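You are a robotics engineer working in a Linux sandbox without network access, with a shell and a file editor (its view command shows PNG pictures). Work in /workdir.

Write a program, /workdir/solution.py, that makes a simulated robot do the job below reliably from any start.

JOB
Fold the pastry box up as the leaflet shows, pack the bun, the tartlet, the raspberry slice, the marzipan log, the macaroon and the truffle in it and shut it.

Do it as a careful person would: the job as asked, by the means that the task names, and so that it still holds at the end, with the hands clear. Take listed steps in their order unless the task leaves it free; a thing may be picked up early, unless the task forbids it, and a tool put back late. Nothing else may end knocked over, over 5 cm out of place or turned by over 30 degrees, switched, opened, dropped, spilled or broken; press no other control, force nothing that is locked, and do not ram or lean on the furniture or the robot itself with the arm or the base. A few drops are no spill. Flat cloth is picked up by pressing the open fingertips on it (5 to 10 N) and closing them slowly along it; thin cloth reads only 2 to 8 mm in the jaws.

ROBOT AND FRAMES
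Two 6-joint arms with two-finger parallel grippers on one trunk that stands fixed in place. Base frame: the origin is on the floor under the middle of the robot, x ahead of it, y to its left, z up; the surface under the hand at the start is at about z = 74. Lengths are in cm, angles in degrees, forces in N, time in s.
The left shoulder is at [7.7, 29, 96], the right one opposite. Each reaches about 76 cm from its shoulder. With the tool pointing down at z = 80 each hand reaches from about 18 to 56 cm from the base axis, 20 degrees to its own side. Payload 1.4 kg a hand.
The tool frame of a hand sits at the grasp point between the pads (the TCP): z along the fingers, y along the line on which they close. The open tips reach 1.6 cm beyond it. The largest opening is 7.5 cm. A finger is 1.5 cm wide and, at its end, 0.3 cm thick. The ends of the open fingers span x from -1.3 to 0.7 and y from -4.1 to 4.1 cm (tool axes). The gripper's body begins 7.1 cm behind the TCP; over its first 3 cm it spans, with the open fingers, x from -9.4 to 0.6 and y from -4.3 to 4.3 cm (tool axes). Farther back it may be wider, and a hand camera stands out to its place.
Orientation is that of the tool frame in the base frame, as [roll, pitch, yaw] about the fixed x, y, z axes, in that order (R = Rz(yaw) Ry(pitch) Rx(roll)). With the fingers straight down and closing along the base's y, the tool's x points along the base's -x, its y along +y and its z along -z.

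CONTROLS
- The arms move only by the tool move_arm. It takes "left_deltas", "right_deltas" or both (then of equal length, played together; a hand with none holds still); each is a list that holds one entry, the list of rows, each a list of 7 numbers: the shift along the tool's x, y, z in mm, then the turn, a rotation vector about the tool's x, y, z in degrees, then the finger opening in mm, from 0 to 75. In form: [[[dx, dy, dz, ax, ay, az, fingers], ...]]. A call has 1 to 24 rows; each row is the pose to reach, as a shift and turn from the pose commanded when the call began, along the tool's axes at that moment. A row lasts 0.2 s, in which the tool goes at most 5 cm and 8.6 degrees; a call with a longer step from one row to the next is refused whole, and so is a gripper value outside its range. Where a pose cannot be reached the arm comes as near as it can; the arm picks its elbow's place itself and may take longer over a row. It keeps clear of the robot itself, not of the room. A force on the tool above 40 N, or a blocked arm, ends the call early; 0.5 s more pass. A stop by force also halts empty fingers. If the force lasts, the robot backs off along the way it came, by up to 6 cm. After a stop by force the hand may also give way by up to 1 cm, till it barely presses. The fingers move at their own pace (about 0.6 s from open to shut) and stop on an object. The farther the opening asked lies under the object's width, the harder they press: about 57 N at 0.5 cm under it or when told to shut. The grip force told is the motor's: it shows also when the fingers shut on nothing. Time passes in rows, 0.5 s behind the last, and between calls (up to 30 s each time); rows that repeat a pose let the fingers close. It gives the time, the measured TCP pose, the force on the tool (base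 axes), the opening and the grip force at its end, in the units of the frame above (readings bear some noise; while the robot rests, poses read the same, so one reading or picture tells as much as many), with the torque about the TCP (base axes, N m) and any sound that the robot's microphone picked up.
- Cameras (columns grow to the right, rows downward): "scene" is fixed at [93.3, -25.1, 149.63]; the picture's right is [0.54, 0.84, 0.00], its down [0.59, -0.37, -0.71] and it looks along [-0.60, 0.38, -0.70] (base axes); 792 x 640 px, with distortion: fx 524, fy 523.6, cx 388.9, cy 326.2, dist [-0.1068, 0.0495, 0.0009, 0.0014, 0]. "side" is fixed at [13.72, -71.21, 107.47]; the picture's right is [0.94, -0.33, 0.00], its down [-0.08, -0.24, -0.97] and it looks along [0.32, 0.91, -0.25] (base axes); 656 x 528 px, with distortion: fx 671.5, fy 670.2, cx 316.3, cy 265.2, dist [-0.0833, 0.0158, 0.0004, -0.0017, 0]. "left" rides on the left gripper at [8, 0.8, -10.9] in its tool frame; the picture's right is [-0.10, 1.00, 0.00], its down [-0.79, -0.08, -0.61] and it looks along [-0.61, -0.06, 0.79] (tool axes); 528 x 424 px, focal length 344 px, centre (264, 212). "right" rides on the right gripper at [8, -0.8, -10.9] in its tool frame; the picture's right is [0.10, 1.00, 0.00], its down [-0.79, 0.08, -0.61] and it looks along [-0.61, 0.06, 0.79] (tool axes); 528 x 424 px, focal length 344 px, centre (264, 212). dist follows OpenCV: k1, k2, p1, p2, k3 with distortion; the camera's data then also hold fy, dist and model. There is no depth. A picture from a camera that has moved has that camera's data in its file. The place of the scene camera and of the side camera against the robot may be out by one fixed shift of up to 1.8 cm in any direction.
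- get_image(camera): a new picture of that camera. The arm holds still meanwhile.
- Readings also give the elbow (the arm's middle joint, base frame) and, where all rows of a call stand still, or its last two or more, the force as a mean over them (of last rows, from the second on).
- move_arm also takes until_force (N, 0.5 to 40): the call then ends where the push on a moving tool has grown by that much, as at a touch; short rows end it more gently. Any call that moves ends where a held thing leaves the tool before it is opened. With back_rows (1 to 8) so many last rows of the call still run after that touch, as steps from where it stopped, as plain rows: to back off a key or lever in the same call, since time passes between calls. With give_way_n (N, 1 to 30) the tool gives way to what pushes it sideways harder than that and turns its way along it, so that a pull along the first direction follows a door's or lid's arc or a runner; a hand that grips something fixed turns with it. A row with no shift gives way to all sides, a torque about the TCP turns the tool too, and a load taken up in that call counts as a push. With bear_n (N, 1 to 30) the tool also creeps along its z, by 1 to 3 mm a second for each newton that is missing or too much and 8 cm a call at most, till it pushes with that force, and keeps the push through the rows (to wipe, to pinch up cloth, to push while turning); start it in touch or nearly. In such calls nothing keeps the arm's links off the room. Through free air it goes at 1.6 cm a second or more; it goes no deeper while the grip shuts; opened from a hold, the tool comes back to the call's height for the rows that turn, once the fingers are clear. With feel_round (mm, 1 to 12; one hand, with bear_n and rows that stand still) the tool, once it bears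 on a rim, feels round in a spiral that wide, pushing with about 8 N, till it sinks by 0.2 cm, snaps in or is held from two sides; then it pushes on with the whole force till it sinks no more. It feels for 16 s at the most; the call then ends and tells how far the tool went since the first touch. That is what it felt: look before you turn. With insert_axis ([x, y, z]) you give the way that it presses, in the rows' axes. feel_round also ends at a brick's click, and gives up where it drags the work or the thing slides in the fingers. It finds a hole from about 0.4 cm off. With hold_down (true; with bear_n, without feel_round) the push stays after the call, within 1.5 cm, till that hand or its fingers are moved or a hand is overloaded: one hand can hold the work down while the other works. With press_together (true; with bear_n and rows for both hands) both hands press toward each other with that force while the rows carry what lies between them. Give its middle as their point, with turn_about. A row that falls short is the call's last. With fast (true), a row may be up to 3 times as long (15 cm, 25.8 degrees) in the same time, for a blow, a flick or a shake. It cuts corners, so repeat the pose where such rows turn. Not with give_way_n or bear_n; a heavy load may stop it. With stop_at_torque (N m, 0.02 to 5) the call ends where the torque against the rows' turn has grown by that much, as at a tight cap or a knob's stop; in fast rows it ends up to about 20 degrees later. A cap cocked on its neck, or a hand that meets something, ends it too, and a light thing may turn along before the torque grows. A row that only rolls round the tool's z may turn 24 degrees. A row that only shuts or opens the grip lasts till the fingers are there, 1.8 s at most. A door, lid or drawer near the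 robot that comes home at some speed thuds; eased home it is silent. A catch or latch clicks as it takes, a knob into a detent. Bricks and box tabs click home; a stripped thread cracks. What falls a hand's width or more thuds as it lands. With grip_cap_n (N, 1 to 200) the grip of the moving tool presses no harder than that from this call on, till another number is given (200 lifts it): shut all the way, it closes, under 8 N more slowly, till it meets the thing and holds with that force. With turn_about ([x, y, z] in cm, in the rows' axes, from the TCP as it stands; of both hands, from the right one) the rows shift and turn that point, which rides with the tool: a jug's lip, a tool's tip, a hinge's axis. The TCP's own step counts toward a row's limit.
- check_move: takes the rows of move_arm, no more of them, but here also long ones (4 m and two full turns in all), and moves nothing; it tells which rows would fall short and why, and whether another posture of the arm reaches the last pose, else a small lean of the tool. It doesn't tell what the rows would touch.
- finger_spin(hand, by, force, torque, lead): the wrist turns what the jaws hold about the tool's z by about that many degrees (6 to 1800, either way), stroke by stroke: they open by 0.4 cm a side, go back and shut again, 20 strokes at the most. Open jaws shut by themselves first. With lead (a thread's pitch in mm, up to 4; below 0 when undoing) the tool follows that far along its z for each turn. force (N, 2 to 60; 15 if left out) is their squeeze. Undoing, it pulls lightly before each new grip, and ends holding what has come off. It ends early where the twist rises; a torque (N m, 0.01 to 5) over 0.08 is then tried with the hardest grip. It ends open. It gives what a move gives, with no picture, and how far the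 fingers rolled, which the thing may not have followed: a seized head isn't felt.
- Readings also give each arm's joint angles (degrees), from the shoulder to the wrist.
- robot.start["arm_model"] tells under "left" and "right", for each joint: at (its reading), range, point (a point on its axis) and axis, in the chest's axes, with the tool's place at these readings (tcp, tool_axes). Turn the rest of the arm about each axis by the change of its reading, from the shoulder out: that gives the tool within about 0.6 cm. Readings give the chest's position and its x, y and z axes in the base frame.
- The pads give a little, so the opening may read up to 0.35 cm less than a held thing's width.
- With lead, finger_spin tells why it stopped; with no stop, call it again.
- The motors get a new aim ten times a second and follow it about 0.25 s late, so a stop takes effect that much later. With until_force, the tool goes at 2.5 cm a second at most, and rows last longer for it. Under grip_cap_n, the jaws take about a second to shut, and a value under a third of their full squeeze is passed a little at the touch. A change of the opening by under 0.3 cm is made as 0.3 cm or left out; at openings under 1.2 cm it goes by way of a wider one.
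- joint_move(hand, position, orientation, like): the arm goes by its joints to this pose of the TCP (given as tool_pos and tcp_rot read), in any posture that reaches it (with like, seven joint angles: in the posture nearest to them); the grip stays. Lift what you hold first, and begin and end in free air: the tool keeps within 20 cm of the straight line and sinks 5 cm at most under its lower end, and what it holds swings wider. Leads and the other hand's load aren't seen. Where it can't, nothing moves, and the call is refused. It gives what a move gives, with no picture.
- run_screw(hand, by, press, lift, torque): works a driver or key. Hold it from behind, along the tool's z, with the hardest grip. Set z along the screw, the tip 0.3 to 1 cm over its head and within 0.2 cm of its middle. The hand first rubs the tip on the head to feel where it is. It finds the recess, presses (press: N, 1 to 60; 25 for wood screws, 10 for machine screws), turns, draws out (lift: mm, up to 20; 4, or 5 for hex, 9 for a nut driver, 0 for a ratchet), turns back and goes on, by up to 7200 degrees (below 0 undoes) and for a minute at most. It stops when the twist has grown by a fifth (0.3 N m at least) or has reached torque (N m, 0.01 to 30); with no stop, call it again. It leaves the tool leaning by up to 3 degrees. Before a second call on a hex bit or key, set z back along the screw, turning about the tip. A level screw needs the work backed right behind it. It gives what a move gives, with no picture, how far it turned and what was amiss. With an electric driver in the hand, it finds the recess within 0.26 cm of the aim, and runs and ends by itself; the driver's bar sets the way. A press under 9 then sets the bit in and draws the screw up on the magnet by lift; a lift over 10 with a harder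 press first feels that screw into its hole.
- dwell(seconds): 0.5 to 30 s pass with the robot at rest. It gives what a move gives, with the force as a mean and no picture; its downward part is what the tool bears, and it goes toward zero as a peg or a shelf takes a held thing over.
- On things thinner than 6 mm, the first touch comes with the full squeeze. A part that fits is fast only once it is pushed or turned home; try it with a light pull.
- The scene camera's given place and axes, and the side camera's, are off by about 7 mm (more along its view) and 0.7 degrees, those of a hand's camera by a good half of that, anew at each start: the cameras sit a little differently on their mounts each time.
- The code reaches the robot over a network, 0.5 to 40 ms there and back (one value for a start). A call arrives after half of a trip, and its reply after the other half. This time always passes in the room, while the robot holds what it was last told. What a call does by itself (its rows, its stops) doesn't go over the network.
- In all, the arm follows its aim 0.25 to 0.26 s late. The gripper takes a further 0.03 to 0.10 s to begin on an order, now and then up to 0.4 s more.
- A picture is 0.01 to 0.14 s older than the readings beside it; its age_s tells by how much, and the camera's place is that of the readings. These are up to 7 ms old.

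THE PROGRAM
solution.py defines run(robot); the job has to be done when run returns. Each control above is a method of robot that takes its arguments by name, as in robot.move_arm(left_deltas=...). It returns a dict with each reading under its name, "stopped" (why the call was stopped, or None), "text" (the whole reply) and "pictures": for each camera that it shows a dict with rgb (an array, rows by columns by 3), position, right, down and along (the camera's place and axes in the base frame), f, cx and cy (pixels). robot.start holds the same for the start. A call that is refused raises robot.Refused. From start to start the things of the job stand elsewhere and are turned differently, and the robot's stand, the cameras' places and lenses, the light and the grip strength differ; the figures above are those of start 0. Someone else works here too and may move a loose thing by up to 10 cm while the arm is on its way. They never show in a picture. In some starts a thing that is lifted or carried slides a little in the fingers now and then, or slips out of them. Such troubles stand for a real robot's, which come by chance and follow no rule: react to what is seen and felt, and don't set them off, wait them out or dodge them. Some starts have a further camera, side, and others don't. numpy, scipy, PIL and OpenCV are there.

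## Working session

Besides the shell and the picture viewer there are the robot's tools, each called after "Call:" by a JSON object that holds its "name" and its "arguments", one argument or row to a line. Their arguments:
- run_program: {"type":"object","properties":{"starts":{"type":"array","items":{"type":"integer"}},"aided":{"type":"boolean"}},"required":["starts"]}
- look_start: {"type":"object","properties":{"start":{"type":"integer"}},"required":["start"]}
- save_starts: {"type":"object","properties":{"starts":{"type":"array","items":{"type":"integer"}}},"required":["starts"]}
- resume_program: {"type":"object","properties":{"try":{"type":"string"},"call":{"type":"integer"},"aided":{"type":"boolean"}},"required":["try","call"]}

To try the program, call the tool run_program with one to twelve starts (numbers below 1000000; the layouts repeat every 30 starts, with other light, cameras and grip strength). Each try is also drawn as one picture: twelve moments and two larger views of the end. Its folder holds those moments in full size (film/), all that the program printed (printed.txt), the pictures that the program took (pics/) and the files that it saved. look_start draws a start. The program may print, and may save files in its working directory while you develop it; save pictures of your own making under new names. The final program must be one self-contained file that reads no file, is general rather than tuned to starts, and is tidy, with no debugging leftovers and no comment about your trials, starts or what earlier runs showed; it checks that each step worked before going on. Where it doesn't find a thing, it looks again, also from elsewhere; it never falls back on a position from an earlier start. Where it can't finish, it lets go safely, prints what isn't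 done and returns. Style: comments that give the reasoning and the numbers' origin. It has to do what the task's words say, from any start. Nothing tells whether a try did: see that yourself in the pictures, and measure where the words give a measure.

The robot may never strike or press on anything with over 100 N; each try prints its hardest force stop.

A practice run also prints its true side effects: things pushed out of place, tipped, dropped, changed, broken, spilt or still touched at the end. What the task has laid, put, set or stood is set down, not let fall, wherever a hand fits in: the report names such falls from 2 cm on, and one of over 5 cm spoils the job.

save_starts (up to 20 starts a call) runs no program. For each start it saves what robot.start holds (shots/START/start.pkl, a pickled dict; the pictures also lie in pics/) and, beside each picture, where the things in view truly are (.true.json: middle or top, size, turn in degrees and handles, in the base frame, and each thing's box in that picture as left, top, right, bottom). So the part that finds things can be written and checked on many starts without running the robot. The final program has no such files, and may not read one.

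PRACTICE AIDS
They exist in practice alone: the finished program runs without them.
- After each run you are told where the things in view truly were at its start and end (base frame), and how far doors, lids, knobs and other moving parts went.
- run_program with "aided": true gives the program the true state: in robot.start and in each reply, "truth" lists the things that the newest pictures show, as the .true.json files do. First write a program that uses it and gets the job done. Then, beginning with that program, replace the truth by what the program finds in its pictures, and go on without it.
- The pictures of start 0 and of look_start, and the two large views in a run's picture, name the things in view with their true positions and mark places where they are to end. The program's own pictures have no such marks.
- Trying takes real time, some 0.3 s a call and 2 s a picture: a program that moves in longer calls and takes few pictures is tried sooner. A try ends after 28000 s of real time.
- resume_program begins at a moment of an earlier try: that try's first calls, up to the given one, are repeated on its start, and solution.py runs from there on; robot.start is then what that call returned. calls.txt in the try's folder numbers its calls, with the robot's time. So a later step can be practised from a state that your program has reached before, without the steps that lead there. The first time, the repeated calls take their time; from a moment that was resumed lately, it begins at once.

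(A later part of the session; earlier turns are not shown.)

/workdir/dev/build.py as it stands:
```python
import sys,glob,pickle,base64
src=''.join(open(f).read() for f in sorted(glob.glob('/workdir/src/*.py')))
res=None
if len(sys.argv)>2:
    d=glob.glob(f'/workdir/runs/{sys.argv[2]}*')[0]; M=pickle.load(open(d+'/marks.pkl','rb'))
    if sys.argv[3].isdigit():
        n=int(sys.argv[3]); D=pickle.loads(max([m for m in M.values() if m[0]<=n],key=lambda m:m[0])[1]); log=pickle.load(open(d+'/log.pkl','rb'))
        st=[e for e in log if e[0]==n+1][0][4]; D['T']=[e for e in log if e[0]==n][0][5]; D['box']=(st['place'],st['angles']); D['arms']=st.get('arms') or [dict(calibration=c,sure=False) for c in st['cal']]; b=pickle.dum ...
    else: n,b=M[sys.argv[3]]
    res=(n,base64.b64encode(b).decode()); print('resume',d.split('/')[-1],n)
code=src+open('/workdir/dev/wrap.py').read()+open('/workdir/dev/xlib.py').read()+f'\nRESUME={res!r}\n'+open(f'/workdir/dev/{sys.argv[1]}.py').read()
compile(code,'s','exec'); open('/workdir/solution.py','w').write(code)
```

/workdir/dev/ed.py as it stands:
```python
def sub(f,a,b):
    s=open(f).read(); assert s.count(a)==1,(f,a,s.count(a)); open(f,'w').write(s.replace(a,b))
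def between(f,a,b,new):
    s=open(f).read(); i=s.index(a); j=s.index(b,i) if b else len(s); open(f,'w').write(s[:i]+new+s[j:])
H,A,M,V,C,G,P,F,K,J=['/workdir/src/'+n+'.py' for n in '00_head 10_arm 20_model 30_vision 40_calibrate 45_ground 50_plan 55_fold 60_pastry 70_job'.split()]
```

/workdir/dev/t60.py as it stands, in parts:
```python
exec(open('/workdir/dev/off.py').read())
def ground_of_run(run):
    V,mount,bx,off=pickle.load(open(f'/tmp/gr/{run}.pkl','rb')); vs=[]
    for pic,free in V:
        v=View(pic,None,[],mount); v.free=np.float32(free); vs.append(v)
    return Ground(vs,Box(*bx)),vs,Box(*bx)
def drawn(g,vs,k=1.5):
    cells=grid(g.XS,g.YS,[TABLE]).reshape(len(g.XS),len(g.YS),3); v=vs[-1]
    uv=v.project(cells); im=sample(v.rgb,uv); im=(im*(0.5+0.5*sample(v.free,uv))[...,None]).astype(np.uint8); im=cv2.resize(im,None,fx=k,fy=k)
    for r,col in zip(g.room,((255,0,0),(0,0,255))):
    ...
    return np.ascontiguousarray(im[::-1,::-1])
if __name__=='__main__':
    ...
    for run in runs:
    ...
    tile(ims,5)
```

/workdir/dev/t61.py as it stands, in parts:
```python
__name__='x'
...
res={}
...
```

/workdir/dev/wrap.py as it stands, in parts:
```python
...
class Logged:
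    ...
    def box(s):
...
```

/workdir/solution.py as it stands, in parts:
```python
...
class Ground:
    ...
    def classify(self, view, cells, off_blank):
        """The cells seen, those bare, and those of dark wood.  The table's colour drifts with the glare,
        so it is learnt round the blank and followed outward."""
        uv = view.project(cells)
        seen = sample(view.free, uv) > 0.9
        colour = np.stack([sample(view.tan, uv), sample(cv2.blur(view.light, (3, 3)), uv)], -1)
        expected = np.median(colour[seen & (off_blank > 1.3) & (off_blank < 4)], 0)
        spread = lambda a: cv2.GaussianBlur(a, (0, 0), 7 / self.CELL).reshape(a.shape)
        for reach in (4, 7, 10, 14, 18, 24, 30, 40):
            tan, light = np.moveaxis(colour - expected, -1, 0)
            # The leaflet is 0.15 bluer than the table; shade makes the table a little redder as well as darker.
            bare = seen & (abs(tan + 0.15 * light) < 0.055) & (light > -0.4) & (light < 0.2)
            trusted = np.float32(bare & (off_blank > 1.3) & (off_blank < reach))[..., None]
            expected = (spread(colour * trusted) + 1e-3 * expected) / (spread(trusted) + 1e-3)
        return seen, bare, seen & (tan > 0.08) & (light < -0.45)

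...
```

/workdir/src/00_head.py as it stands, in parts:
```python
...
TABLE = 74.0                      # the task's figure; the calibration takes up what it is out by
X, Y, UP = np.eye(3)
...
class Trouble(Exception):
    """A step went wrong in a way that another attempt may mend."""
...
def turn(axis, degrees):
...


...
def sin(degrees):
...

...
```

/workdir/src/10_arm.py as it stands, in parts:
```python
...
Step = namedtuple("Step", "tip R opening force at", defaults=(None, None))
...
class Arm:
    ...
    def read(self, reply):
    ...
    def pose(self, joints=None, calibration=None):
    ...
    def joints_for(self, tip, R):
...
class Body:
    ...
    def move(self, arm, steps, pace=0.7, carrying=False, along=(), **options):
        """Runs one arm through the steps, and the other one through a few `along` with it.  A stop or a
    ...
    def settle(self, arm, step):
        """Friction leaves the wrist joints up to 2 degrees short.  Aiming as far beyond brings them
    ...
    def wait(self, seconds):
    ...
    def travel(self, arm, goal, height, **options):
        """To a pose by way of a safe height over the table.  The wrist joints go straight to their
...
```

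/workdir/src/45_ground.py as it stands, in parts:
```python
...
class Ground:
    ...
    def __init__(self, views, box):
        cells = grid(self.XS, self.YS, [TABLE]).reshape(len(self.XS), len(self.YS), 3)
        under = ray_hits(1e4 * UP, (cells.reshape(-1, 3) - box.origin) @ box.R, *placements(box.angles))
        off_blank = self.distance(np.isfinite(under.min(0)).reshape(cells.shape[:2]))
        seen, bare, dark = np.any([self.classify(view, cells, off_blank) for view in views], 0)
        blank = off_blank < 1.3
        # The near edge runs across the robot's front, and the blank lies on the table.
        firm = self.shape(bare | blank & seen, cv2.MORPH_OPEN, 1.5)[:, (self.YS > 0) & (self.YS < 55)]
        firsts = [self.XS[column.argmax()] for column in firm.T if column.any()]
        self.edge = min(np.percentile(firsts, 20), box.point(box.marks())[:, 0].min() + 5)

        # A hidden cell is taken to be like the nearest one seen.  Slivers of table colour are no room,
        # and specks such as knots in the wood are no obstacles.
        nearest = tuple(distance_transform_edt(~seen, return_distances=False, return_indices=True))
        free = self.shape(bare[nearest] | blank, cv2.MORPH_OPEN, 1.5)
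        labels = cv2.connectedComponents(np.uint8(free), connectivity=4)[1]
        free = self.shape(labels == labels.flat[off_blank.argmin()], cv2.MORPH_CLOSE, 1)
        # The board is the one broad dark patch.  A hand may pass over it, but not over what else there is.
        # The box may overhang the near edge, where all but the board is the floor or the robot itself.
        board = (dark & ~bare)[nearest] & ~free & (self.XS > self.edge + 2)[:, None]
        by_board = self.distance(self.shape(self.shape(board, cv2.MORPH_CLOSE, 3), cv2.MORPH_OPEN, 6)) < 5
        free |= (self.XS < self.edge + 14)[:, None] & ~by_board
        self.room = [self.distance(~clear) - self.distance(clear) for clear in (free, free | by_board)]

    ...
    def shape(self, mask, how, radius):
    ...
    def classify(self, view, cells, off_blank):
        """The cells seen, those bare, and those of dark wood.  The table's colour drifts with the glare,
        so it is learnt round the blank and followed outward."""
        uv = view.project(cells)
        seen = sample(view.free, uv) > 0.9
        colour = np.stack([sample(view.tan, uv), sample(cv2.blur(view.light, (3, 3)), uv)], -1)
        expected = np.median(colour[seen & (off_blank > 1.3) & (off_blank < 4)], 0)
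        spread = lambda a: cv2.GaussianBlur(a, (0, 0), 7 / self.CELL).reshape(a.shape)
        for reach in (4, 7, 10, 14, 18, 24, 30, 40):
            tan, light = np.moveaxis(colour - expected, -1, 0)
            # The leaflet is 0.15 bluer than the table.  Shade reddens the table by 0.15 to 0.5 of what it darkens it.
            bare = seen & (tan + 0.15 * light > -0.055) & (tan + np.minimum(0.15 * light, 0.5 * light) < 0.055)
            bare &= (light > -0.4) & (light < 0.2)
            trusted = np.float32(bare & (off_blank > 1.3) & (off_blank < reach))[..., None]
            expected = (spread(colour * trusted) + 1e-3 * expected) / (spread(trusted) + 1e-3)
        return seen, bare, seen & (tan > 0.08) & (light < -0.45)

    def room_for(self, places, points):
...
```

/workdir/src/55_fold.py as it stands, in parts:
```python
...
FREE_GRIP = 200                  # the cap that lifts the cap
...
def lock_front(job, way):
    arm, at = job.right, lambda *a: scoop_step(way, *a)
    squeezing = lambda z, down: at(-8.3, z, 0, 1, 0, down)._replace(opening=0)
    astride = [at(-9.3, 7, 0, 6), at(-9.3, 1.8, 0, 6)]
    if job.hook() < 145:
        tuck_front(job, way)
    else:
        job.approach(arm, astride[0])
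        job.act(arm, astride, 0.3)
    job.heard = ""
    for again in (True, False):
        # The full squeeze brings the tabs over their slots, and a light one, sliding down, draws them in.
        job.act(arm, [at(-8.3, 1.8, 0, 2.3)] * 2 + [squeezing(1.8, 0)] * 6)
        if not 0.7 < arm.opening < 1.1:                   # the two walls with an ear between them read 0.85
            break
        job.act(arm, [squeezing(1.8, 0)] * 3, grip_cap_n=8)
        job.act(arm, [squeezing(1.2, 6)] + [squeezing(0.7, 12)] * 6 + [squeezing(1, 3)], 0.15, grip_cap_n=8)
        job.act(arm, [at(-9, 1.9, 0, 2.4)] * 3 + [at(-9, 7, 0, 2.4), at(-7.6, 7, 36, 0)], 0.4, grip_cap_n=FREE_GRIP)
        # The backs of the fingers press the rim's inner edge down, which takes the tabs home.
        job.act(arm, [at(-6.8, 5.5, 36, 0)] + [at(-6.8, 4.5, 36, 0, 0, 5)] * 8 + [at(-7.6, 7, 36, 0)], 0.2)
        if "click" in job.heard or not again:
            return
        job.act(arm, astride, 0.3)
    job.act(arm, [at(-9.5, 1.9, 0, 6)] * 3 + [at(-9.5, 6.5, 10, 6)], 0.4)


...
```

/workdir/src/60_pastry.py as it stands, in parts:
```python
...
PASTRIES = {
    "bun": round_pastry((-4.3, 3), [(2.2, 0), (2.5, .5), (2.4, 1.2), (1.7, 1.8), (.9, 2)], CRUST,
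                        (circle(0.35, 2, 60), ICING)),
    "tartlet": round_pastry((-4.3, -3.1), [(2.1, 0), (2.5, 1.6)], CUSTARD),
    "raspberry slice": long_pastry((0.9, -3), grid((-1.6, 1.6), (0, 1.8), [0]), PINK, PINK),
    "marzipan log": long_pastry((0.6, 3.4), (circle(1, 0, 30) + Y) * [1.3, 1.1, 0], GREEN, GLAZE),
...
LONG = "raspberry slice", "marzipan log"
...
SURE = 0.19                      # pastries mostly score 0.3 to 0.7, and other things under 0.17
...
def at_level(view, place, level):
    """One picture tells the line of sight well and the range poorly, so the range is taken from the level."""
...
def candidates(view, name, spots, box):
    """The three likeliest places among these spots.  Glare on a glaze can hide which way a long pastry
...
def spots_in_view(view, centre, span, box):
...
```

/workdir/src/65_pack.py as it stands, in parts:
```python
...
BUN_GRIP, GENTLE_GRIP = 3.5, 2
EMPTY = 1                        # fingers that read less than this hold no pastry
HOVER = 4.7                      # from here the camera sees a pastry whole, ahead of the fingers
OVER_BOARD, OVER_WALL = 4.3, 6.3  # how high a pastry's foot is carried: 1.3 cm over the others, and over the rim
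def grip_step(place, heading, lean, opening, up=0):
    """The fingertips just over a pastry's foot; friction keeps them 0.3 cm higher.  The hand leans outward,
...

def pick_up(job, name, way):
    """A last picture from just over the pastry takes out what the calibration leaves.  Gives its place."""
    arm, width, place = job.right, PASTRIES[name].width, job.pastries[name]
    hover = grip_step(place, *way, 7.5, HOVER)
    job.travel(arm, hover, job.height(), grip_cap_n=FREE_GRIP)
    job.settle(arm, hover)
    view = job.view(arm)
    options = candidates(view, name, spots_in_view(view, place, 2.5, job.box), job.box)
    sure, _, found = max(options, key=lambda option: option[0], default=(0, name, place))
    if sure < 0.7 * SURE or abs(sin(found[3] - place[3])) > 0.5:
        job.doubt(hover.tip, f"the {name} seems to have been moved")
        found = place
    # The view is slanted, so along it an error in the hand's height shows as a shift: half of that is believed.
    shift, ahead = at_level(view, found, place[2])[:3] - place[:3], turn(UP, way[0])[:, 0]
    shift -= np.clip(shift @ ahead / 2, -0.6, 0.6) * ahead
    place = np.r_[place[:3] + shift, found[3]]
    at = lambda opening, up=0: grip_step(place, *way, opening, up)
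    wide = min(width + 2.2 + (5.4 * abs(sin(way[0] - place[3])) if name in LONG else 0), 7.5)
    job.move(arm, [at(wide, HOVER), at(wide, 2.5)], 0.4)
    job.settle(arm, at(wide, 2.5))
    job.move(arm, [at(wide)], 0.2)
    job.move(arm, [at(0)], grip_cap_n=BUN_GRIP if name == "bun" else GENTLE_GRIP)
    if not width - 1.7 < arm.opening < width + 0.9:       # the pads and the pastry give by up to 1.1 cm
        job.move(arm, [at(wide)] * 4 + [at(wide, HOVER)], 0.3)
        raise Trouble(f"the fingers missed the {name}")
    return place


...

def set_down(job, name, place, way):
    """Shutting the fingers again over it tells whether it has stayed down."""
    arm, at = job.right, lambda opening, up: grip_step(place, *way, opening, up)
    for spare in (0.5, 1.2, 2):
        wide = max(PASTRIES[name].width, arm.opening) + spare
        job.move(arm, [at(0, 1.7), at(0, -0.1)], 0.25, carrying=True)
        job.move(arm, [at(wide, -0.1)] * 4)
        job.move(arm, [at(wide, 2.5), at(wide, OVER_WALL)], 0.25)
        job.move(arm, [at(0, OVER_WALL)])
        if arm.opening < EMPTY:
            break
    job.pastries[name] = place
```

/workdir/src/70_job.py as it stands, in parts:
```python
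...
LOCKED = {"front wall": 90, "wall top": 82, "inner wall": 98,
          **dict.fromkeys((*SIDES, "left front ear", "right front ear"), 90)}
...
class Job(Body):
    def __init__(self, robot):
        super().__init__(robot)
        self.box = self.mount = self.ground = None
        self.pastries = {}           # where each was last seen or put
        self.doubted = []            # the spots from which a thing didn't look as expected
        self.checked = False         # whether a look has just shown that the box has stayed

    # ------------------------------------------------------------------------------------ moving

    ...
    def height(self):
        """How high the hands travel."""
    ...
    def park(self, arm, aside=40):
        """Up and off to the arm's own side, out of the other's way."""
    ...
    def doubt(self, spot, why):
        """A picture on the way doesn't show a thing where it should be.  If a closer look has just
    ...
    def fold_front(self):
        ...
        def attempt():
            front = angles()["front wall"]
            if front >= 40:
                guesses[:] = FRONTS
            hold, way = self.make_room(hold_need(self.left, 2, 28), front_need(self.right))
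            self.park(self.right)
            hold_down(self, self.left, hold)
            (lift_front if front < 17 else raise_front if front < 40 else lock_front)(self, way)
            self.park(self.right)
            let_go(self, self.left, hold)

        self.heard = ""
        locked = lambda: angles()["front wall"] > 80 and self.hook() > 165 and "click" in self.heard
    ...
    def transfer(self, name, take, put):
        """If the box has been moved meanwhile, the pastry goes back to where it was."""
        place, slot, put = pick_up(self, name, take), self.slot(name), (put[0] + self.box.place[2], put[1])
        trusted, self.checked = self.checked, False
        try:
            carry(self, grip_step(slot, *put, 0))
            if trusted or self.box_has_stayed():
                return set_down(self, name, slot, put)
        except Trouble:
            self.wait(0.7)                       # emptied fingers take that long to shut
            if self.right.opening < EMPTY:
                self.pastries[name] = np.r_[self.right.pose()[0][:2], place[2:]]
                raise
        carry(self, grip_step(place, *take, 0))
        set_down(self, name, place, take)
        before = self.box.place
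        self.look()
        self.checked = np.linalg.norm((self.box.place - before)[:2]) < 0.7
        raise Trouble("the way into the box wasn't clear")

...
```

View /tmp/m.png

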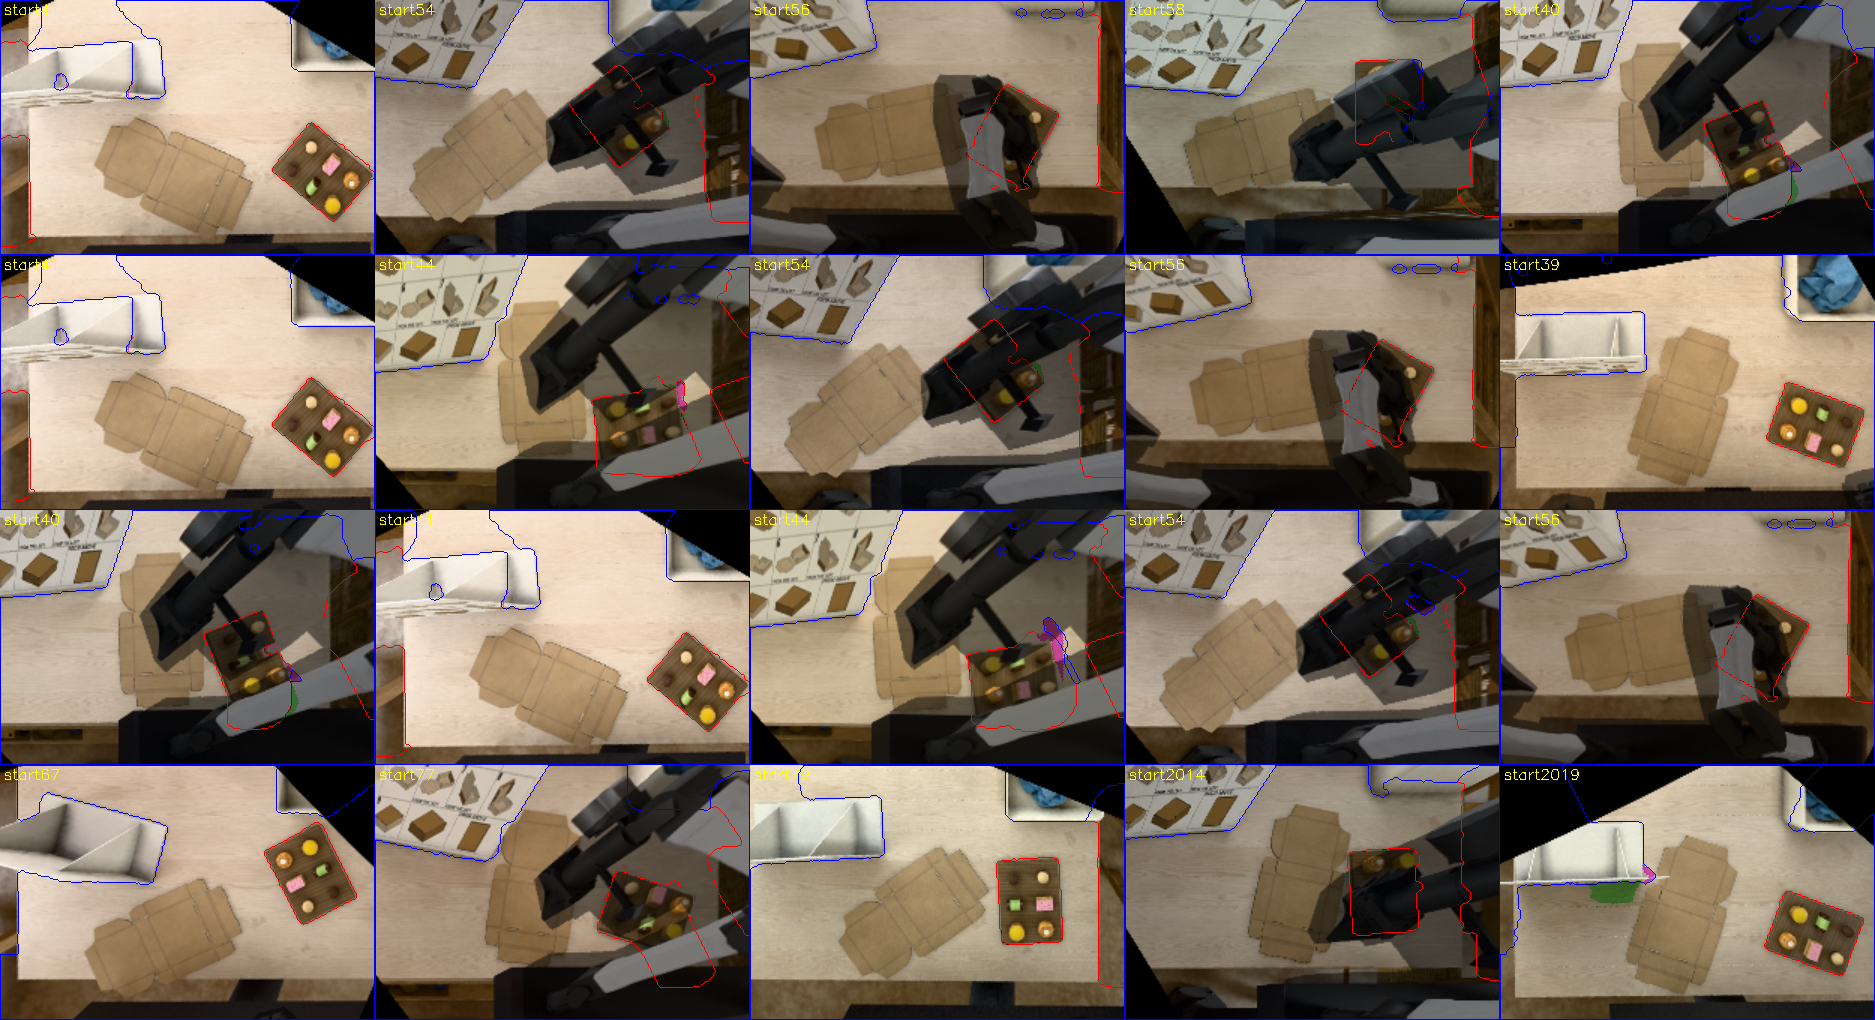

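```bash
cd /workdir && python - <<'EOF'
exec(open('/workdir/dev/ed.py').read())
sub(G,"""            # The leaflet is 0.15 bluer than the table.  Shade reddens the table by 0.15 to 0.5 of what it darkens it.
            bare = seen & (tan + 0.15 * light > -0.055) & (tan + np.minimum(0.15 * light, 0.5 * light) < 0.055)
            bare &= (light > -0.4) & (light < 0.2)
""","""            # The leaflet is 0.15 bluer than the table; shade makes the table a little redder as well as darker.
            bare = seen & (abs(tan + 0.15 * light) < 0.055) & (light > -0.4) & (light < 0.2)
""")
sub(G,"""        return seen, bare, seen & (tan > 0.08) & (light < -0.45)
""","""        # Close by the leaflet, light thrown back by the wood reddens the shade up to three times as much.
        shaded = seen & (tan > 0) & (tan + 0.5 * light < 0.055) & (light > -0.4)
        return seen, bare, shaded, seen & (tan > 0.08) & (light < -0.45)
""")
sub(G,'"""The cells seen, those bare, and those of dark wood.  The table\'s colour drifts with the glare,\n        so it is learnt round the blank and followed outward."""','"""The cells seen, those bare, those in deep shade and those of dark wood.  The table\'s colour drifts\n        with the glare, so it is learnt round the blank and followed outward."""')
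sub(G,"seen, bare, dark = np.any","seen, bare, shaded, dark = np.any")
sub(G,"free = self.shape(bare[nearest] | blank, cv2.MORPH_OPEN, 1.5)","free = self.shape((bare | shaded)[nearest] | blank, cv2.MORPH_OPEN, 1.5)")
sub(G,"        # Close by the leaflet, light thrown back by the wood reddens the shade up to three times as much.\n","        # Close by the leaflet the shade is up to three times as red as that.\n")
EOF
python dev/t61.py cmp
```

```text
073_start58 42.5 0.0 19.5 19.5
096_start2019 106.5 0.0 13.0 13.0
096_start2022 30.5 0.0 17.0 17.0
```

View /tmp/m.png

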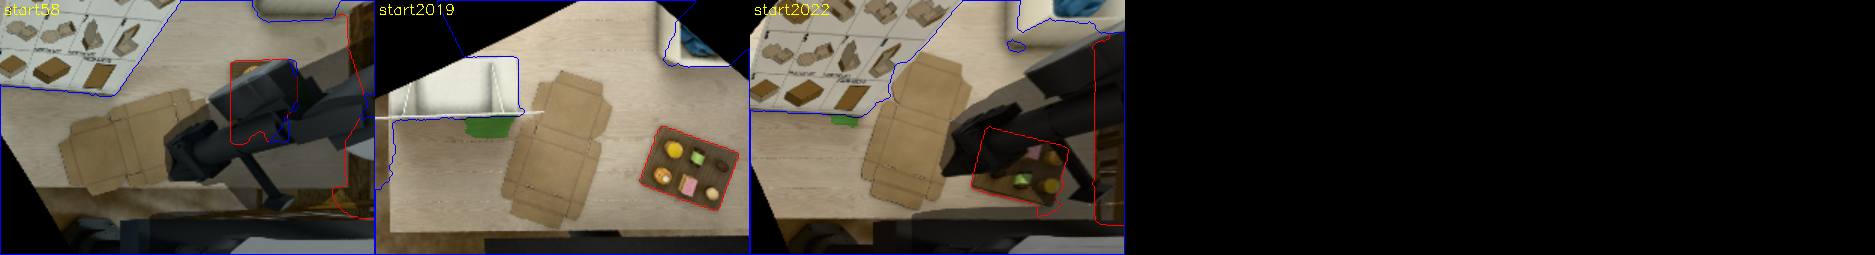

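```bash
cd /workdir && grep -H ">> plan" runs/08[1-9]*/out.txt runs/09*/out.txt | awk '$3<0.45' | sed 's/runs.//;s/.out.txt:>> plan//' | sort | uniq -c | sort -k3 -n | head -40; sed -n '/^def fit_box/,/^def make_out/p' src/30_vision.py
```

```text
      1 096_start2019 -0.33
      1 096_start2019 -0.25
      6 081_start56 0.29
      3 081_start56 0.36
def fit_box(views, box, loose=(), unknown=(), play=(0.12, 0.3), blurs=BLURS, roam=2.0):
    """Draws the box's marks onto the lines in the pictures.  It varies the box's place (by about
    `roam` cm), the loose creases and, by `play` (cm, degrees), each camera.  What hangs on an unknown
    crease is left out."""
    own = 3 + len(loose)
    spread = np.r_[[roam, roam, 3 * roam], [4 if name in ("wall top", "inner wall") else 15 for name in loose],
                   np.tile(np.repeat(play, 3), len(views))]
    left_out = [NAMES.index(name) for name in carried_by(unknown)]

    def varied(x, k):
        other = Box(box.place + x[:3], box.angles)
        other.angles.update({name: box.angles[name] + change for name, change in zip(loose, x[3:])})
        view, (shift, tilt) = views[k], x[own + 6 * k:][:6].reshape(2, 3)
        pivot, R = view.eye + 16 * view.axes[:, 2], turn(tilt, 1)             # about the fingertips
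        return other, pivot + shift + R @ (view.eye - pivot), R @ view.axes

    def pixels(x, k, marks):
        other, eye, axes = varied(x, k)
        return views[k].pixels((other.point(other.marks(marks.points, marks.panels)) - eye) @ axes)

    x = np.zeros(len(spread))
    for blur in blurs:
        information, pull, found = np.zeros((len(x), len(x))), np.zeros(len(x)), np.zeros((len(NAMES), 2))
        for k, view in enumerate(views):
            marks = visible_marks(view, *varied(x, k), left_out)
            if not len(marks.points):
                continue
            uv, J = pixels(x, k, marks), np.zeros((len(marks.points), len(x)))
            offsets, trust = nearest_line(line_evidence(view, uv, marks, int(3 * blur) + 1), blur)
            for i in (*range(own), *range(own + 6 * k, own + 6 * k + 6)):
                J[:, i] = ((pixels(x + 0.01 * np.eye(len(x))[i], k, marks) - uv) * marks.normals).sum(1) / 0.01
            weights = trust * np.array([1, 0.5, 0.4])[marks.looks] / (2 * blur ** 2)
            information, pull = information + J.T @ (J * weights[:, None]), pull + J.T @ (weights * offsets)
            np.add.at(found, marks.panels, np.c_[trust > 0.4, np.ones(len(trust))])
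        x = x + np.linalg.solve(information + np.diag(spread ** -2), pull - x / spread ** 2)
    doubt = np.sqrt(np.diag(np.linalg.inv(information + np.diag(spread ** -2))))[:own]
    hit, count = found.sum(0)
    return Fit(*varied(x, 0), information[own:own + 6, own:own + 6], doubt, found, hit / max(count, 20), count)


def score_box(views, box, unknown, blur):
    """Marks that find their line count for a guess, and those that don't against it."""
    score = 0.0
    for view in views:
        marks = visible_marks(view, box, view.eye, view.axes, [NAMES.index(name) for name in carried_by(unknown)])
        if len(marks.points):
            uv = view.project(box.point(box.marks(marks.points, marks.panels)))
            trust = nearest_line(line_evidence(view, uv, marks, int(3 * blur)), blur)[1]
            score += ((trust - 0.35) * np.array([1, 0.4, 0.7])[marks.looks]).sum()
    return score


def search_box(view, box, span, swing, pitch, keep=3, unknown=()):
    """The likeliest places within span (cm) and swing (degrees), on a grid of that pitch: those where
    card colour lies inside the box's outline and table colour outside it."""
    eye = (view.eye - box.origin) @ box.R if swing < 90 else 100 * UP
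    P, beside, alone = outline_of(box, eye)
    chosen = alone & ~np.isin(MARK_PANEL, [NAMES.index(name) for name in carried_by(unknown)])
    chosen = np.flatnonzero(chosen)[::max(1, int(1.5 * pitch))]
    if not len(chosen):
        return [box.place]
    P, out = P[chosen], beside[chosen] * 0.9 * pitch
    shifts = grid(*[np.arange(-span, span + 0.01, pitch)] * 2, [0.0]).astype(np.float32)
    yaws, scores = box.place[2] + np.arange(-swing, swing + 0.01, 3 * pitch), []
    for yaw in yaws:
        inner, outer = (view.project(np.float32(box.origin + (P + s * out) @ turn(UP, yaw).T) + shifts[:, None])
                        for s in (-1, 1))
        step = sample(view.tan, inner) - sample(view.tan, outer)
        shade = sample(view.light, inner) - sample(view.light, outer)
        like = np.exp(-((step - 0.28) / 0.14) ** 2) * (shade > -0.9) * (shade < 0.25)
        scores.append(((like - 0.25) * sample(view.free, inner) * sample(view.free, outer)).sum(1))
    scores, places = np.array(scores), []
    for _ in range(keep):
        i, k = np.unravel_index(scores.argmax(), scores.shape)
        places.append([*(box.place[:2] + shifts[k, :2]), yaws[i]])
        scores[np.ix_(abs(wrap(yaws - yaws[i])) < 8 * pitch, abs(shifts - shifts[k]).max(1) < 2.5 * pitch)] = -np.inf
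    return places


def merit(fit):
    return fit.count * (fit.support - 0.45)


def find_box(views, box, span, swing, pitch, unknown=(), **options):
    """The best fit from the likeliest places in each picture."""
    places = [place for view in views
              for place in search_box(view, box, span, swing, pitch, 4 - min(len(views), 2), unknown)]
    return max((fit_box(views, Box(place, box.angles), unknown=unknown, **options) for place in places), key=merit)


def best_guess(views, box, guesses, unknown):
    """The box with those crease angles that the pictures bear out best.  The three likeliest of the
    guesses, if they are unlike each other, are refined before they are compared."""
    names = [name for name in guesses[0] if all(name in guess for guess in guesses)]
    boxes = sorted((Box(box.place, {**box.angles, **guess}) for guess in guesses),
                   key=lambda guess: -score_box(views, guess, unknown, 3))
    likely = []
    for guess in boxes:
        if len(likely) < 3 and all(abs(guess.marks() - other.marks()).max() > 0.9 for other in likely):
            likely.append(guess)
    refined = [fit_box(views, guess, names, unknown, (0.01, 0.01), (4, 3, 2), 0.1).box for guess in likely]
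    return max(refined, key=lambda guess: score_box(views, guess, unknown, 2))


def make_out(views, box, guesses):
```

```bash
cd /workdir && cat dev/t34.py; sed -n '/^def tuck_front/,/^def lock_front/p' src/55_fold.py
```

```text
# all looks of some runs, replayed: misreads
exec(open('/workdir/dev/off.py').read())
SH={'front wall':'F','wall top':'T','inner wall':'I','back wall':'B','lid':'L','lid flap':'LF','right side':'rS','left side':'lS','right front ear':'rFE','left front ear':'lFE','right back ear':'rBE','left back ear':'lBE','right lid wing':'rW','left lid wing':'lW'}
def looks(run):
    txt=open(f'/workdir/runs/{run}/out.txt').read(); L={int(m[1]):m[0] for m in re.finditer(r'>> (\d+) look .*',txt)}
    S={e[0]:e[4] for e in load(run)}; prev=[]
    for n,c,v,b,arm in views(run):
        if c=='left':
            prev=prev[-1:]+[v]
            if n in L: yield n,list(prev),Box(S[n]['place'],S[n]['angles']),b,L[n]
if __name__=='__main__':
  run,n0,what=sys.argv[1],int(sys.argv[2]),sys.argv[3]
  for n,vs,b,t,line in looks(run):
    if n==n0:
        print(line); G=FRONTS if what=='F' else LIDS if what=='B' else sweep([k for k in SH if SH[k]==what][0],112); names=list(G[-1])
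        f=fit_box(vs,b,unknown=names); sc=[(score_box(vs,Box(f.box.place,{**b.angles,**g}),(),3),g) for g in G]
        if len(names)==1: print(' '.join('%d:%.0f'%(g[names[0]],s) for s,g in sc))
        else: print([(round(s),list(g.values())[:3]) for s,g in sorted(sc,key=lambda x:-x[0])[:12]])
        tb=Box(f.box.place,{**b.angles,**{k:t.angles[k] for k in names}}); print('truth',score_box(vs,tb,(),3),score_box(vs,tb,(),2),'read',score_box(vs,make_out(vs,b,[G]).box,(),2))
        ims=[]
        for v in vs:
            im=v.rgb.copy(); m=visible_marks(v,tb,v.eye,v.axes); u=v.project(tb.point(tb.marks(m.points,m.panels)))
            for p in u: cv2.circle(im,tuple(np.int32(p)),1,(0,255,255),-1)
            ims.append(im)
        tile(ims,2,1.4); break
def tuck_front(job, way):
    """Pushes the wall upright and the inner wall down inside it.  The hand ends astride both."""
    arm, front, hook, at = job.right, job.box.angles["front wall"], job.hook(), lambda *a: scoop_step(way, *a)
    y, z = on_wall(front, 0)[:2]
    job.approach(arm, at(y - 4, z + 3, 46, 7.5))
    job.act(arm, [at(y - 2, z, 46, 7.5)], 0.4)
    job.act(arm, [at(*on_wall(a, 4)) for a in np.linspace(front, 90, 3)], 0.2)
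    # The push on the hook helps to hold the wall up, so the outer tip pushes lightly: each degree past
    # upright levers the ears 8 degrees inward, under the hook.  Easing off once lets them spring back.
    # The hook pushes back with 1 N for every 5.5 degrees that it is bent from where it rests.
    stages = [(50, 0, 4), (90, 0, 3), (90, 15, 3), (75, 0, 3),
              (90, 0, 4), (90, 20, 5), (90, 40, 5), (90, 55, 4), (90, 67, 3)]
    path = [on_wall(90, 4)] + [tucking(top, inner, inward, np.clip((top + inner - max(hook, 58)) / 5.5, 0, 11))
                               for top, inner, inward in stages if hook < 80 or top + inner > hook - 5]
    for a, b in zip(path, path[1:]):
        job.act(arm, [at(*stage) for stage in np.linspace(a, b, 6)[1:]], 0.3)


def lock_front(job, way):
```

```bash
cd /workdir && python dev/t34.py 096_start2012 419 F
```

```text
>> 419 look @39.2,22.6,-3 err 0.8,-0.1,0.5 F=94/90 T=47/80 I=-6/99 rS=82/89 lS=80/89 s0.67
[(98, [90, 82, 98]), (84, [85, 68, 30]), (84, [85, 68, 40]), (82, [85, 68, 20]), (82, [85, 68, 50]), (78, [85, 68, 10]), (77, [85, 68, 2]), (77, [85, 53, 0]), (73, [60, 68, 50]), (72, [85, 61, 0]), (71, [80, 68, 50]), (70, [80, 68, 40])]
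truth 100.9967526406798 71.37329851972753 read 66.46663280359422
```

View /tmp/m.png

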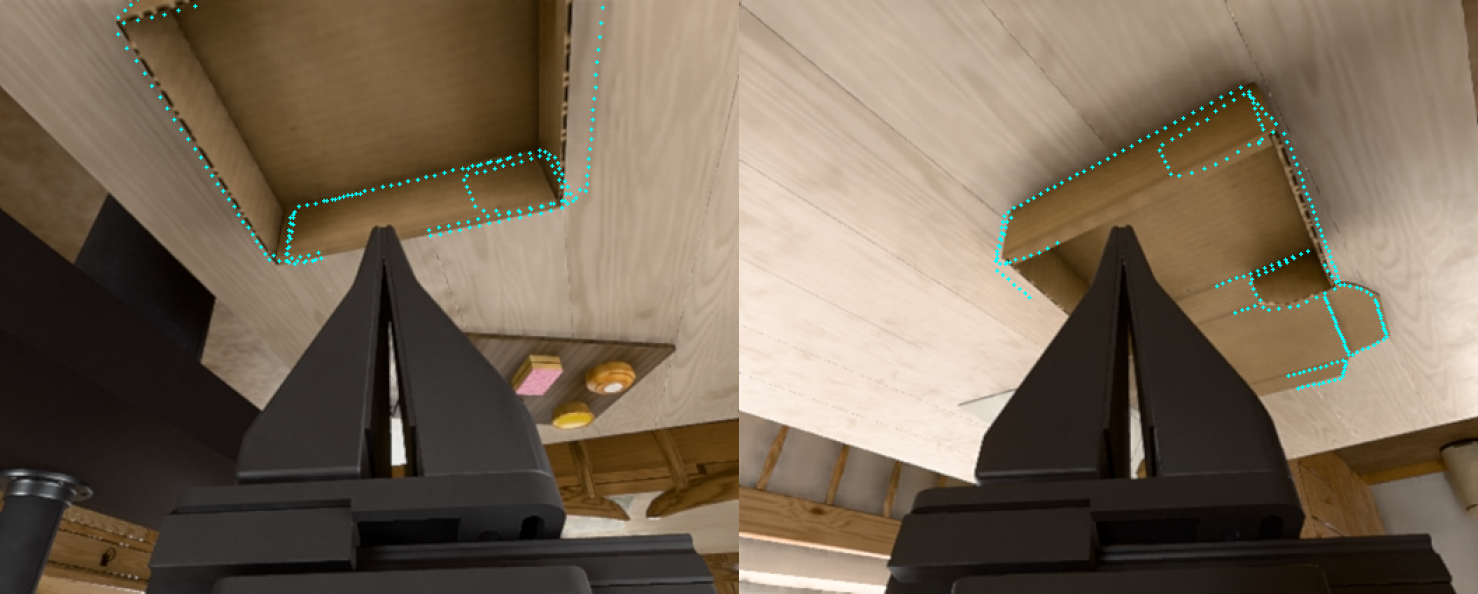

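```bash
cd /workdir && for f in runs/0[6-9]*/out.txt; do s=$(awk '/MARK front/{print "FRONT"; exit} /heard:.*click/{printf "%s:%s ", $2, gsub(/click/,"")} /look.* F=/{match($0,/F=[^ ]* T=[^ ]* I=[^ ]*/); if (c) printf "[%s] ", substr($0,RSTART,RLENGTH)} /heard:.*click/{c=1}' $f); [ -n "$s" ] && echo "${f:5:14} $s"; done | cut -c1-170 | awk '{print}' | grep -v "^[^ ]* *[0-9]*:2 \[[^]]*\] FRONT$"; grep -l "click" runs/0[6-9]*/out.txt | wc -l
```

```text
065_start22/ou 439:2 FRONT
066_start14/ou 396:2 FRONT
066_start22/ou FRONT
066_start26/ou FRONT
066_start3/out FRONT
070_start13/ou 445:2 
073_start41/ou 388:2 FRONT
073_start43/ou 551:2 FRONT
073_start48/ou 438:2 FRONT
073_start56/ou 606:2 FRONT
073_start58/ou 421:2 FRONT
073_start59/ou 419:2 FRONT
079_start41/ou 476:2 FRONT
080_start41/ou 413:2 FRONT
081_start33/ou 344:2 FRONT
081_start38/ou 373:2 FRONT
081_start39/ou 344:2 FRONT
081_start41/ou 342:2 FRONT
081_start42/ou 422:2 FRONT
081_start43/ou 447:2 FRONT
081_start44/ou 405:2 FRONT
081_start48/ou 386:2 FRONT
081_start53/ou 434:2 FRONT
081_start54/ou 405:2 FRONT
081_start56/ou 415:2 FRONT
082_start60/ou 407:2 FRONT
082_start62/ou 396:2 FRONT
082_start64/ou 344:2 FRONT
082_start66/ou 362:2 FRONT
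082_start67/ou 341:2 FRONT
082_start75/ou 339:2 FRONT
082_start76/ou 389:2 FRONT
082_start77/ou 388:2 FRONT
082_start79/ou 403:2 FRONT
083_start61/ou 414:2 
084_start65/ou 350:2 
085_start66/ou 359:2 
086_start70/ou 334:2 FRONT
096_start2010/ 384:2 FRONT
096_start2012/ 405:2 
096_start2014/ 367:2 FRONT
096_start2016/ 330:2 FRONT
096_start2017/ 345:2 FRONT
096_start2018/ 344:2 FRONT
096_start2021/ 341:2 FRONT
096_start2022/ 375:2 FRONT
096_start2023/ 439:2 FRONT
096_start2024/ 334:2 FRONT
096_start2025/ 375:2 FRONT
46
```

```bash
cd /workdir && python - <<'EOF'
exec(open('/workdir/dev/ed.py').read())
PK='/workdir/src/65_pack.py'
sub(F,'''    job.heard = ""
    for again in (True, False):''','''    for again in (True, False):''')
sub(J,'''            (lift_front if front < 17 else raise_front if front < 40 else lock_front)(self, way)
            self.park(self.right)
''','''            (lift_front if front < 17 else raise_front if front < 40 else lock_front)(self, way)
            if "click" in self.heard:            # locking draws the sides upright, which the look must expect
                self.box.angles.update(LOCKED)
            self.park(self.right)
''')
sub(J,'''        self.checked = False         # whether a look has just shown that the box has stayed
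''','''        self.checked = False         # whether a look has just shown that the box has stayed
        self.shortfall = 0           # how much farther off than they look the pastries have turned out to be
''')
sub(J,'''            carry(self, grip_step(slot, *put, 0))
''','''            carry(self, name, slot, put)
''')
sub(J,'''            self.wait(0.7)                       # emptied fingers take that long to shut
            if self.right.opening < EMPTY:
''','''            if emptied(self):
''')
sub(J,"        carry(self, grip_step(place, *take, 0))\n","        carry(self, name, place, take)\n")
between(PK,'def pick_up(job, name, way):','def set_down(job, name, place, way):','''def close_up(job, name, place):
    """Where the right hand's camera sees a pastry that is expected at this place, or None."""
    view = job.view(job.right)
    options = candidates(view, name, spots_in_view(view, place, 2.5, job.box), job.box)
    sure, _, found = max(options, key=lambda option: option[0], default=(0, name, place))
    return at_level(view, found, place[2]) if sure > 0.7 * SURE else None


def pick_up(job, name, way):
    """A last picture from just over the pastry takes out what the calibration leaves.  Gives its place."""
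    arm, width, place = job.right, PASTRIES[name].width, job.pastries[name]
    hover, ahead = grip_step(place, *way, 7.5, HOVER), turn(UP, way[0])[:, 0]
    job.travel(arm, hover, job.height(), grip_cap_n=FREE_GRIP)
    job.settle(arm, hover)
    found = close_up(job, name, place)
    if found is None or abs(sin(found[3] - place[3])) > 0.5:
        job.doubt(hover.tip, f"the {name} seems to have been moved")
        found = place
    # The view is slanted, so along it an error in the hand's height shows as a shift: half of that is believed.
    shift = found[:3] - place[:3]
    shift -= np.clip(shift @ ahead / 2, -0.6, 0.6) * ahead
    place = np.r_[place[:3] + shift + job.shortfall * (ahead - 0.6 * UP), found[3]]
    at = lambda opening, up=0: grip_step(place, *way, opening, up)
    wide = min(width + 2.2 + (5.4 * abs(sin(way[0] - place[3])) if name in LONG else 0), 7.5)
    job.move(arm, [at(wide, HOVER), at(wide, 2.5)], 0.4)
    job.settle(arm, at(wide, 2.5))
    job.move(arm, [at(wide)], 0.2)
    job.move(arm, [at(0)], grip_cap_n=BUN_GRIP if name == "bun" else GENTLE_GRIP)
    if width - 1.7 < arm.opening < width + 0.9:           # the pads and the pastry give by up to 1.1 cm
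        return place
    # Fingers that miss the middle of a round pastry squeeze it out the other way, which tells where to aim next.
    job.move(arm, [at(wide)] * 4 + [at(wide, HOVER), hover], 0.3)
    after = close_up(job, name, found)
    pushed = 0 if after is None else (after - found)[:3] @ ahead
    if abs(pushed) > 0.7:
        job.shortfall = np.clip(job.shortfall + 0.7 * np.sign(pushed), -0.7, 1.4)
    raise Trouble(f"the fingers missed the {name}")


def holding(arm, name):
    """The opening to ask for with a pastry in the fingers.  The slice would yield to one step of 0.3 cm
    after another, so it is left less than half a step, which the gripper doesn't make."""
    return max(arm.opening - 0.14, 0) if name == "raspberry slice" else 0


def emptied(job):
    """Whether the pastry has slipped out.  Empty fingers read up to 2 N, so under 3 N they are shut to tell."""
    if job.right.grip < 3:
        job.move(job.right, [Step(*job.right.pose(), 0)] * 7)
    return job.right.opening < EMPTY


def carry(job, name, place, way):
    """To over the place, no higher than need be."""
    arm, goal, steps = job.right, grip_step(place, *way, holding(job.right, name)), []
    (tip, R), end = arm.pose(), arm.joints_for(goal.tip, goal.R)[0]
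    count = int(max(abs(end - arm.joints).max() / 4, np.linalg.norm(goal.tip - tip) / 2)) + 1
    for share in np.linspace(0, 1, count + 1):
        p, R = arm.pose(arm.joints + share * (end - arm.joints))
        near = abs((p - job.box.origin) @ job.box.R)[:2].max() < 14      # half the box, half a pastry, a step and a cm
        steps.append(Step(np.r_[p[:2], TABLE + 0.4 + (OVER_WALL if near else OVER_BOARD)], R, goal.opening))
    over = goal._replace(tip=np.r_[goal.tip[:2], steps[-1].tip[2]])
    job.move(arm, steps + [over] * 2, 0.6, carrying=True)
    job.settle(arm, over)
    if emptied(job):
        raise Trouble("the pastry has slipped out")


''')
sub(PK,'''        wide = max(PASTRIES[name].width, arm.opening) + spare
        job.move(arm, [at(0, 1.7), at(0, -0.1)], 0.25, carrying=True)
''','''        held, wide = holding(arm, name), max(PASTRIES[name].width, arm.opening) + spare
        job.move(arm, [at(held, 1.7), at(held, -0.1)], 0.25, carrying=True)
''')
EOF
sed -n '/^def close_up/,$p' src/65_pack.py | head -100; python dev/wrapl.py; cat dev/ed.py
```

```text
def close_up(job, name, place):
    """Where the right hand's camera sees a pastry that is expected at this place, or None."""
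    view = job.view(job.right)
    options = candidates(view, name, spots_in_view(view, place, 2.5, job.box), job.box)
    sure, _, found = max(options, key=lambda option: option[0], default=(0, name, place))
    return at_level(view, found, place[2]) if sure > 0.7 * SURE else None


def pick_up(job, name, way):
    """A last picture from just over the pastry takes out what the calibration leaves.  Gives its place."""
    arm, width, place = job.right, PASTRIES[name].width, job.pastries[name]
    hover, ahead = grip_step(place, *way, 7.5, HOVER), turn(UP, way[0])[:, 0]
    job.travel(arm, hover, job.height(), grip_cap_n=FREE_GRIP)
    job.settle(arm, hover)
    found = close_up(job, name, place)
    if found is None or abs(sin(found[3] - place[3])) > 0.5:
        job.doubt(hover.tip, f"the {name} seems to have been moved")
        found = place
    # The view is slanted, so along it an error in the hand's height shows as a shift: half of that is believed.
    shift = found[:3] - place[:3]
    shift -= np.clip(shift @ ahead / 2, -0.6, 0.6) * ahead
    place = np.r_[place[:3] + shift + job.shortfall * (ahead - 0.6 * UP), found[3]]
    at = lambda opening, up=0: grip_step(place, *way, opening, up)
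    wide = min(width + 2.2 + (5.4 * abs(sin(way[0] - place[3])) if name in LONG else 0), 7.5)
    job.move(arm, [at(wide, HOVER), at(wide, 2.5)], 0.4)
    job.settle(arm, at(wide, 2.5))
    job.move(arm, [at(wide)], 0.2)
    job.move(arm, [at(0)], grip_cap_n=BUN_GRIP if name == "bun" else GENTLE_GRIP)
    if width - 1.7 < arm.opening < width + 0.9:           # the pads and the pastry give by up to 1.1 cm
        return place
    # Fingers that miss the middle of a round pastry squeeze it out the other way, which tells where to aim next.
    job.move(arm, [at(wide)] * 4 + [at(wide, HOVER), hover], 0.3)
    after = close_up(job, name, found)
    pushed = 0 if after is None else (after - found)[:3] @ ahead
    if abs(pushed) > 0.7:
        job.shortfall = np.clip(job.shortfall + 0.7 * np.sign(pushed), -0.7, 1.4)
    raise Trouble(f"the fingers missed the {name}")


def holding(arm, name):
    """The opening to ask for with a pastry in the fingers.  The slice would yield to one step of 0.3 cm
    after another, so it is left less than half a step, which the gripper doesn't make."""
    return max(arm.opening - 0.14, 0) if name == "raspberry slice" else 0


def emptied(job):
    """Whether the pastry has slipped out.  Empty fingers read up to 2 N, so under 3 N they are shut to tell."""
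    if job.right.grip < 3:
        job.move(job.right, [Step(*job.right.pose(), 0)] * 7)
    return job.right.opening < EMPTY


def carry(job, name, place, way):
    """To over the place, no higher than need be."""
    arm, goal, steps = job.right, grip_step(place, *way, holding(job.right, name)), []
    (tip, R), end = arm.pose(), arm.joints_for(goal.tip, goal.R)[0]
    count = int(max(abs(end - arm.joints).max() / 4, np.linalg.norm(goal.tip - tip) / 2)) + 1
    for share in np.linspace(0, 1, count + 1):
        p, R = arm.pose(arm.joints + share * (end - arm.joints))
        near = abs((p - job.box.origin) @ job.box.R)[:2].max() < 14      # half the box, half a pastry, a step and a cm
        steps.append(Step(np.r_[p[:2], TABLE + 0.4 + (OVER_WALL if near else OVER_BOARD)], R, goal.opening))
    over = goal._replace(tip=np.r_[goal.tip[:2], steps[-1].tip[2]])
    job.move(arm, steps + [over] * 2, 0.6, carrying=True)
    job.settle(arm, over)
    if emptied(job):
        raise Trouble("the pastry has slipped out")


def set_down(job, name, place, way):
    """Shutting the fingers again over it tells whether it has stayed down."""
    arm, at = job.right, lambda opening, up: grip_step(place, *way, opening, up)
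    for spare in (0.5, 1.2, 2):
        held, wide = holding(arm, name), max(PASTRIES[name].width, arm.opening) + spare
        job.move(arm, [at(held, 1.7), at(held, -0.1)], 0.25, carrying=True)
        job.move(arm, [at(wide, -0.1)] * 4)
        job.move(arm, [at(wide, 2.5), at(wide, OVER_WALL)], 0.25)
        job.move(arm, [at(0, OVER_WALL)])
        if arm.opening < EMPTY:
            break
    job.pastries[name] = place


def sub(f,a,b):
    s=open(f).read(); assert s.count(a)==1,(f,a,s.count(a)); open(f,'w').write(s.replace(a,b))
def between(f,a,b,new):
    s=open(f).read(); i=s.index(a); j=s.index(b,i) if b else len(s); open(f,'w').write(s[:i]+new+s[j:])
H,A,M,V,C,G,P,F,K,J=['/workdir/src/'+n+'.py' for n in '00_head 10_arm 20_model 30_vision 40_calibrate 45_ground 50_plan 55_fold 60_pastry 70_job'.split()]
```

```bash
cd /workdir && python dev/build.py x3
```

```text
(no output)
```

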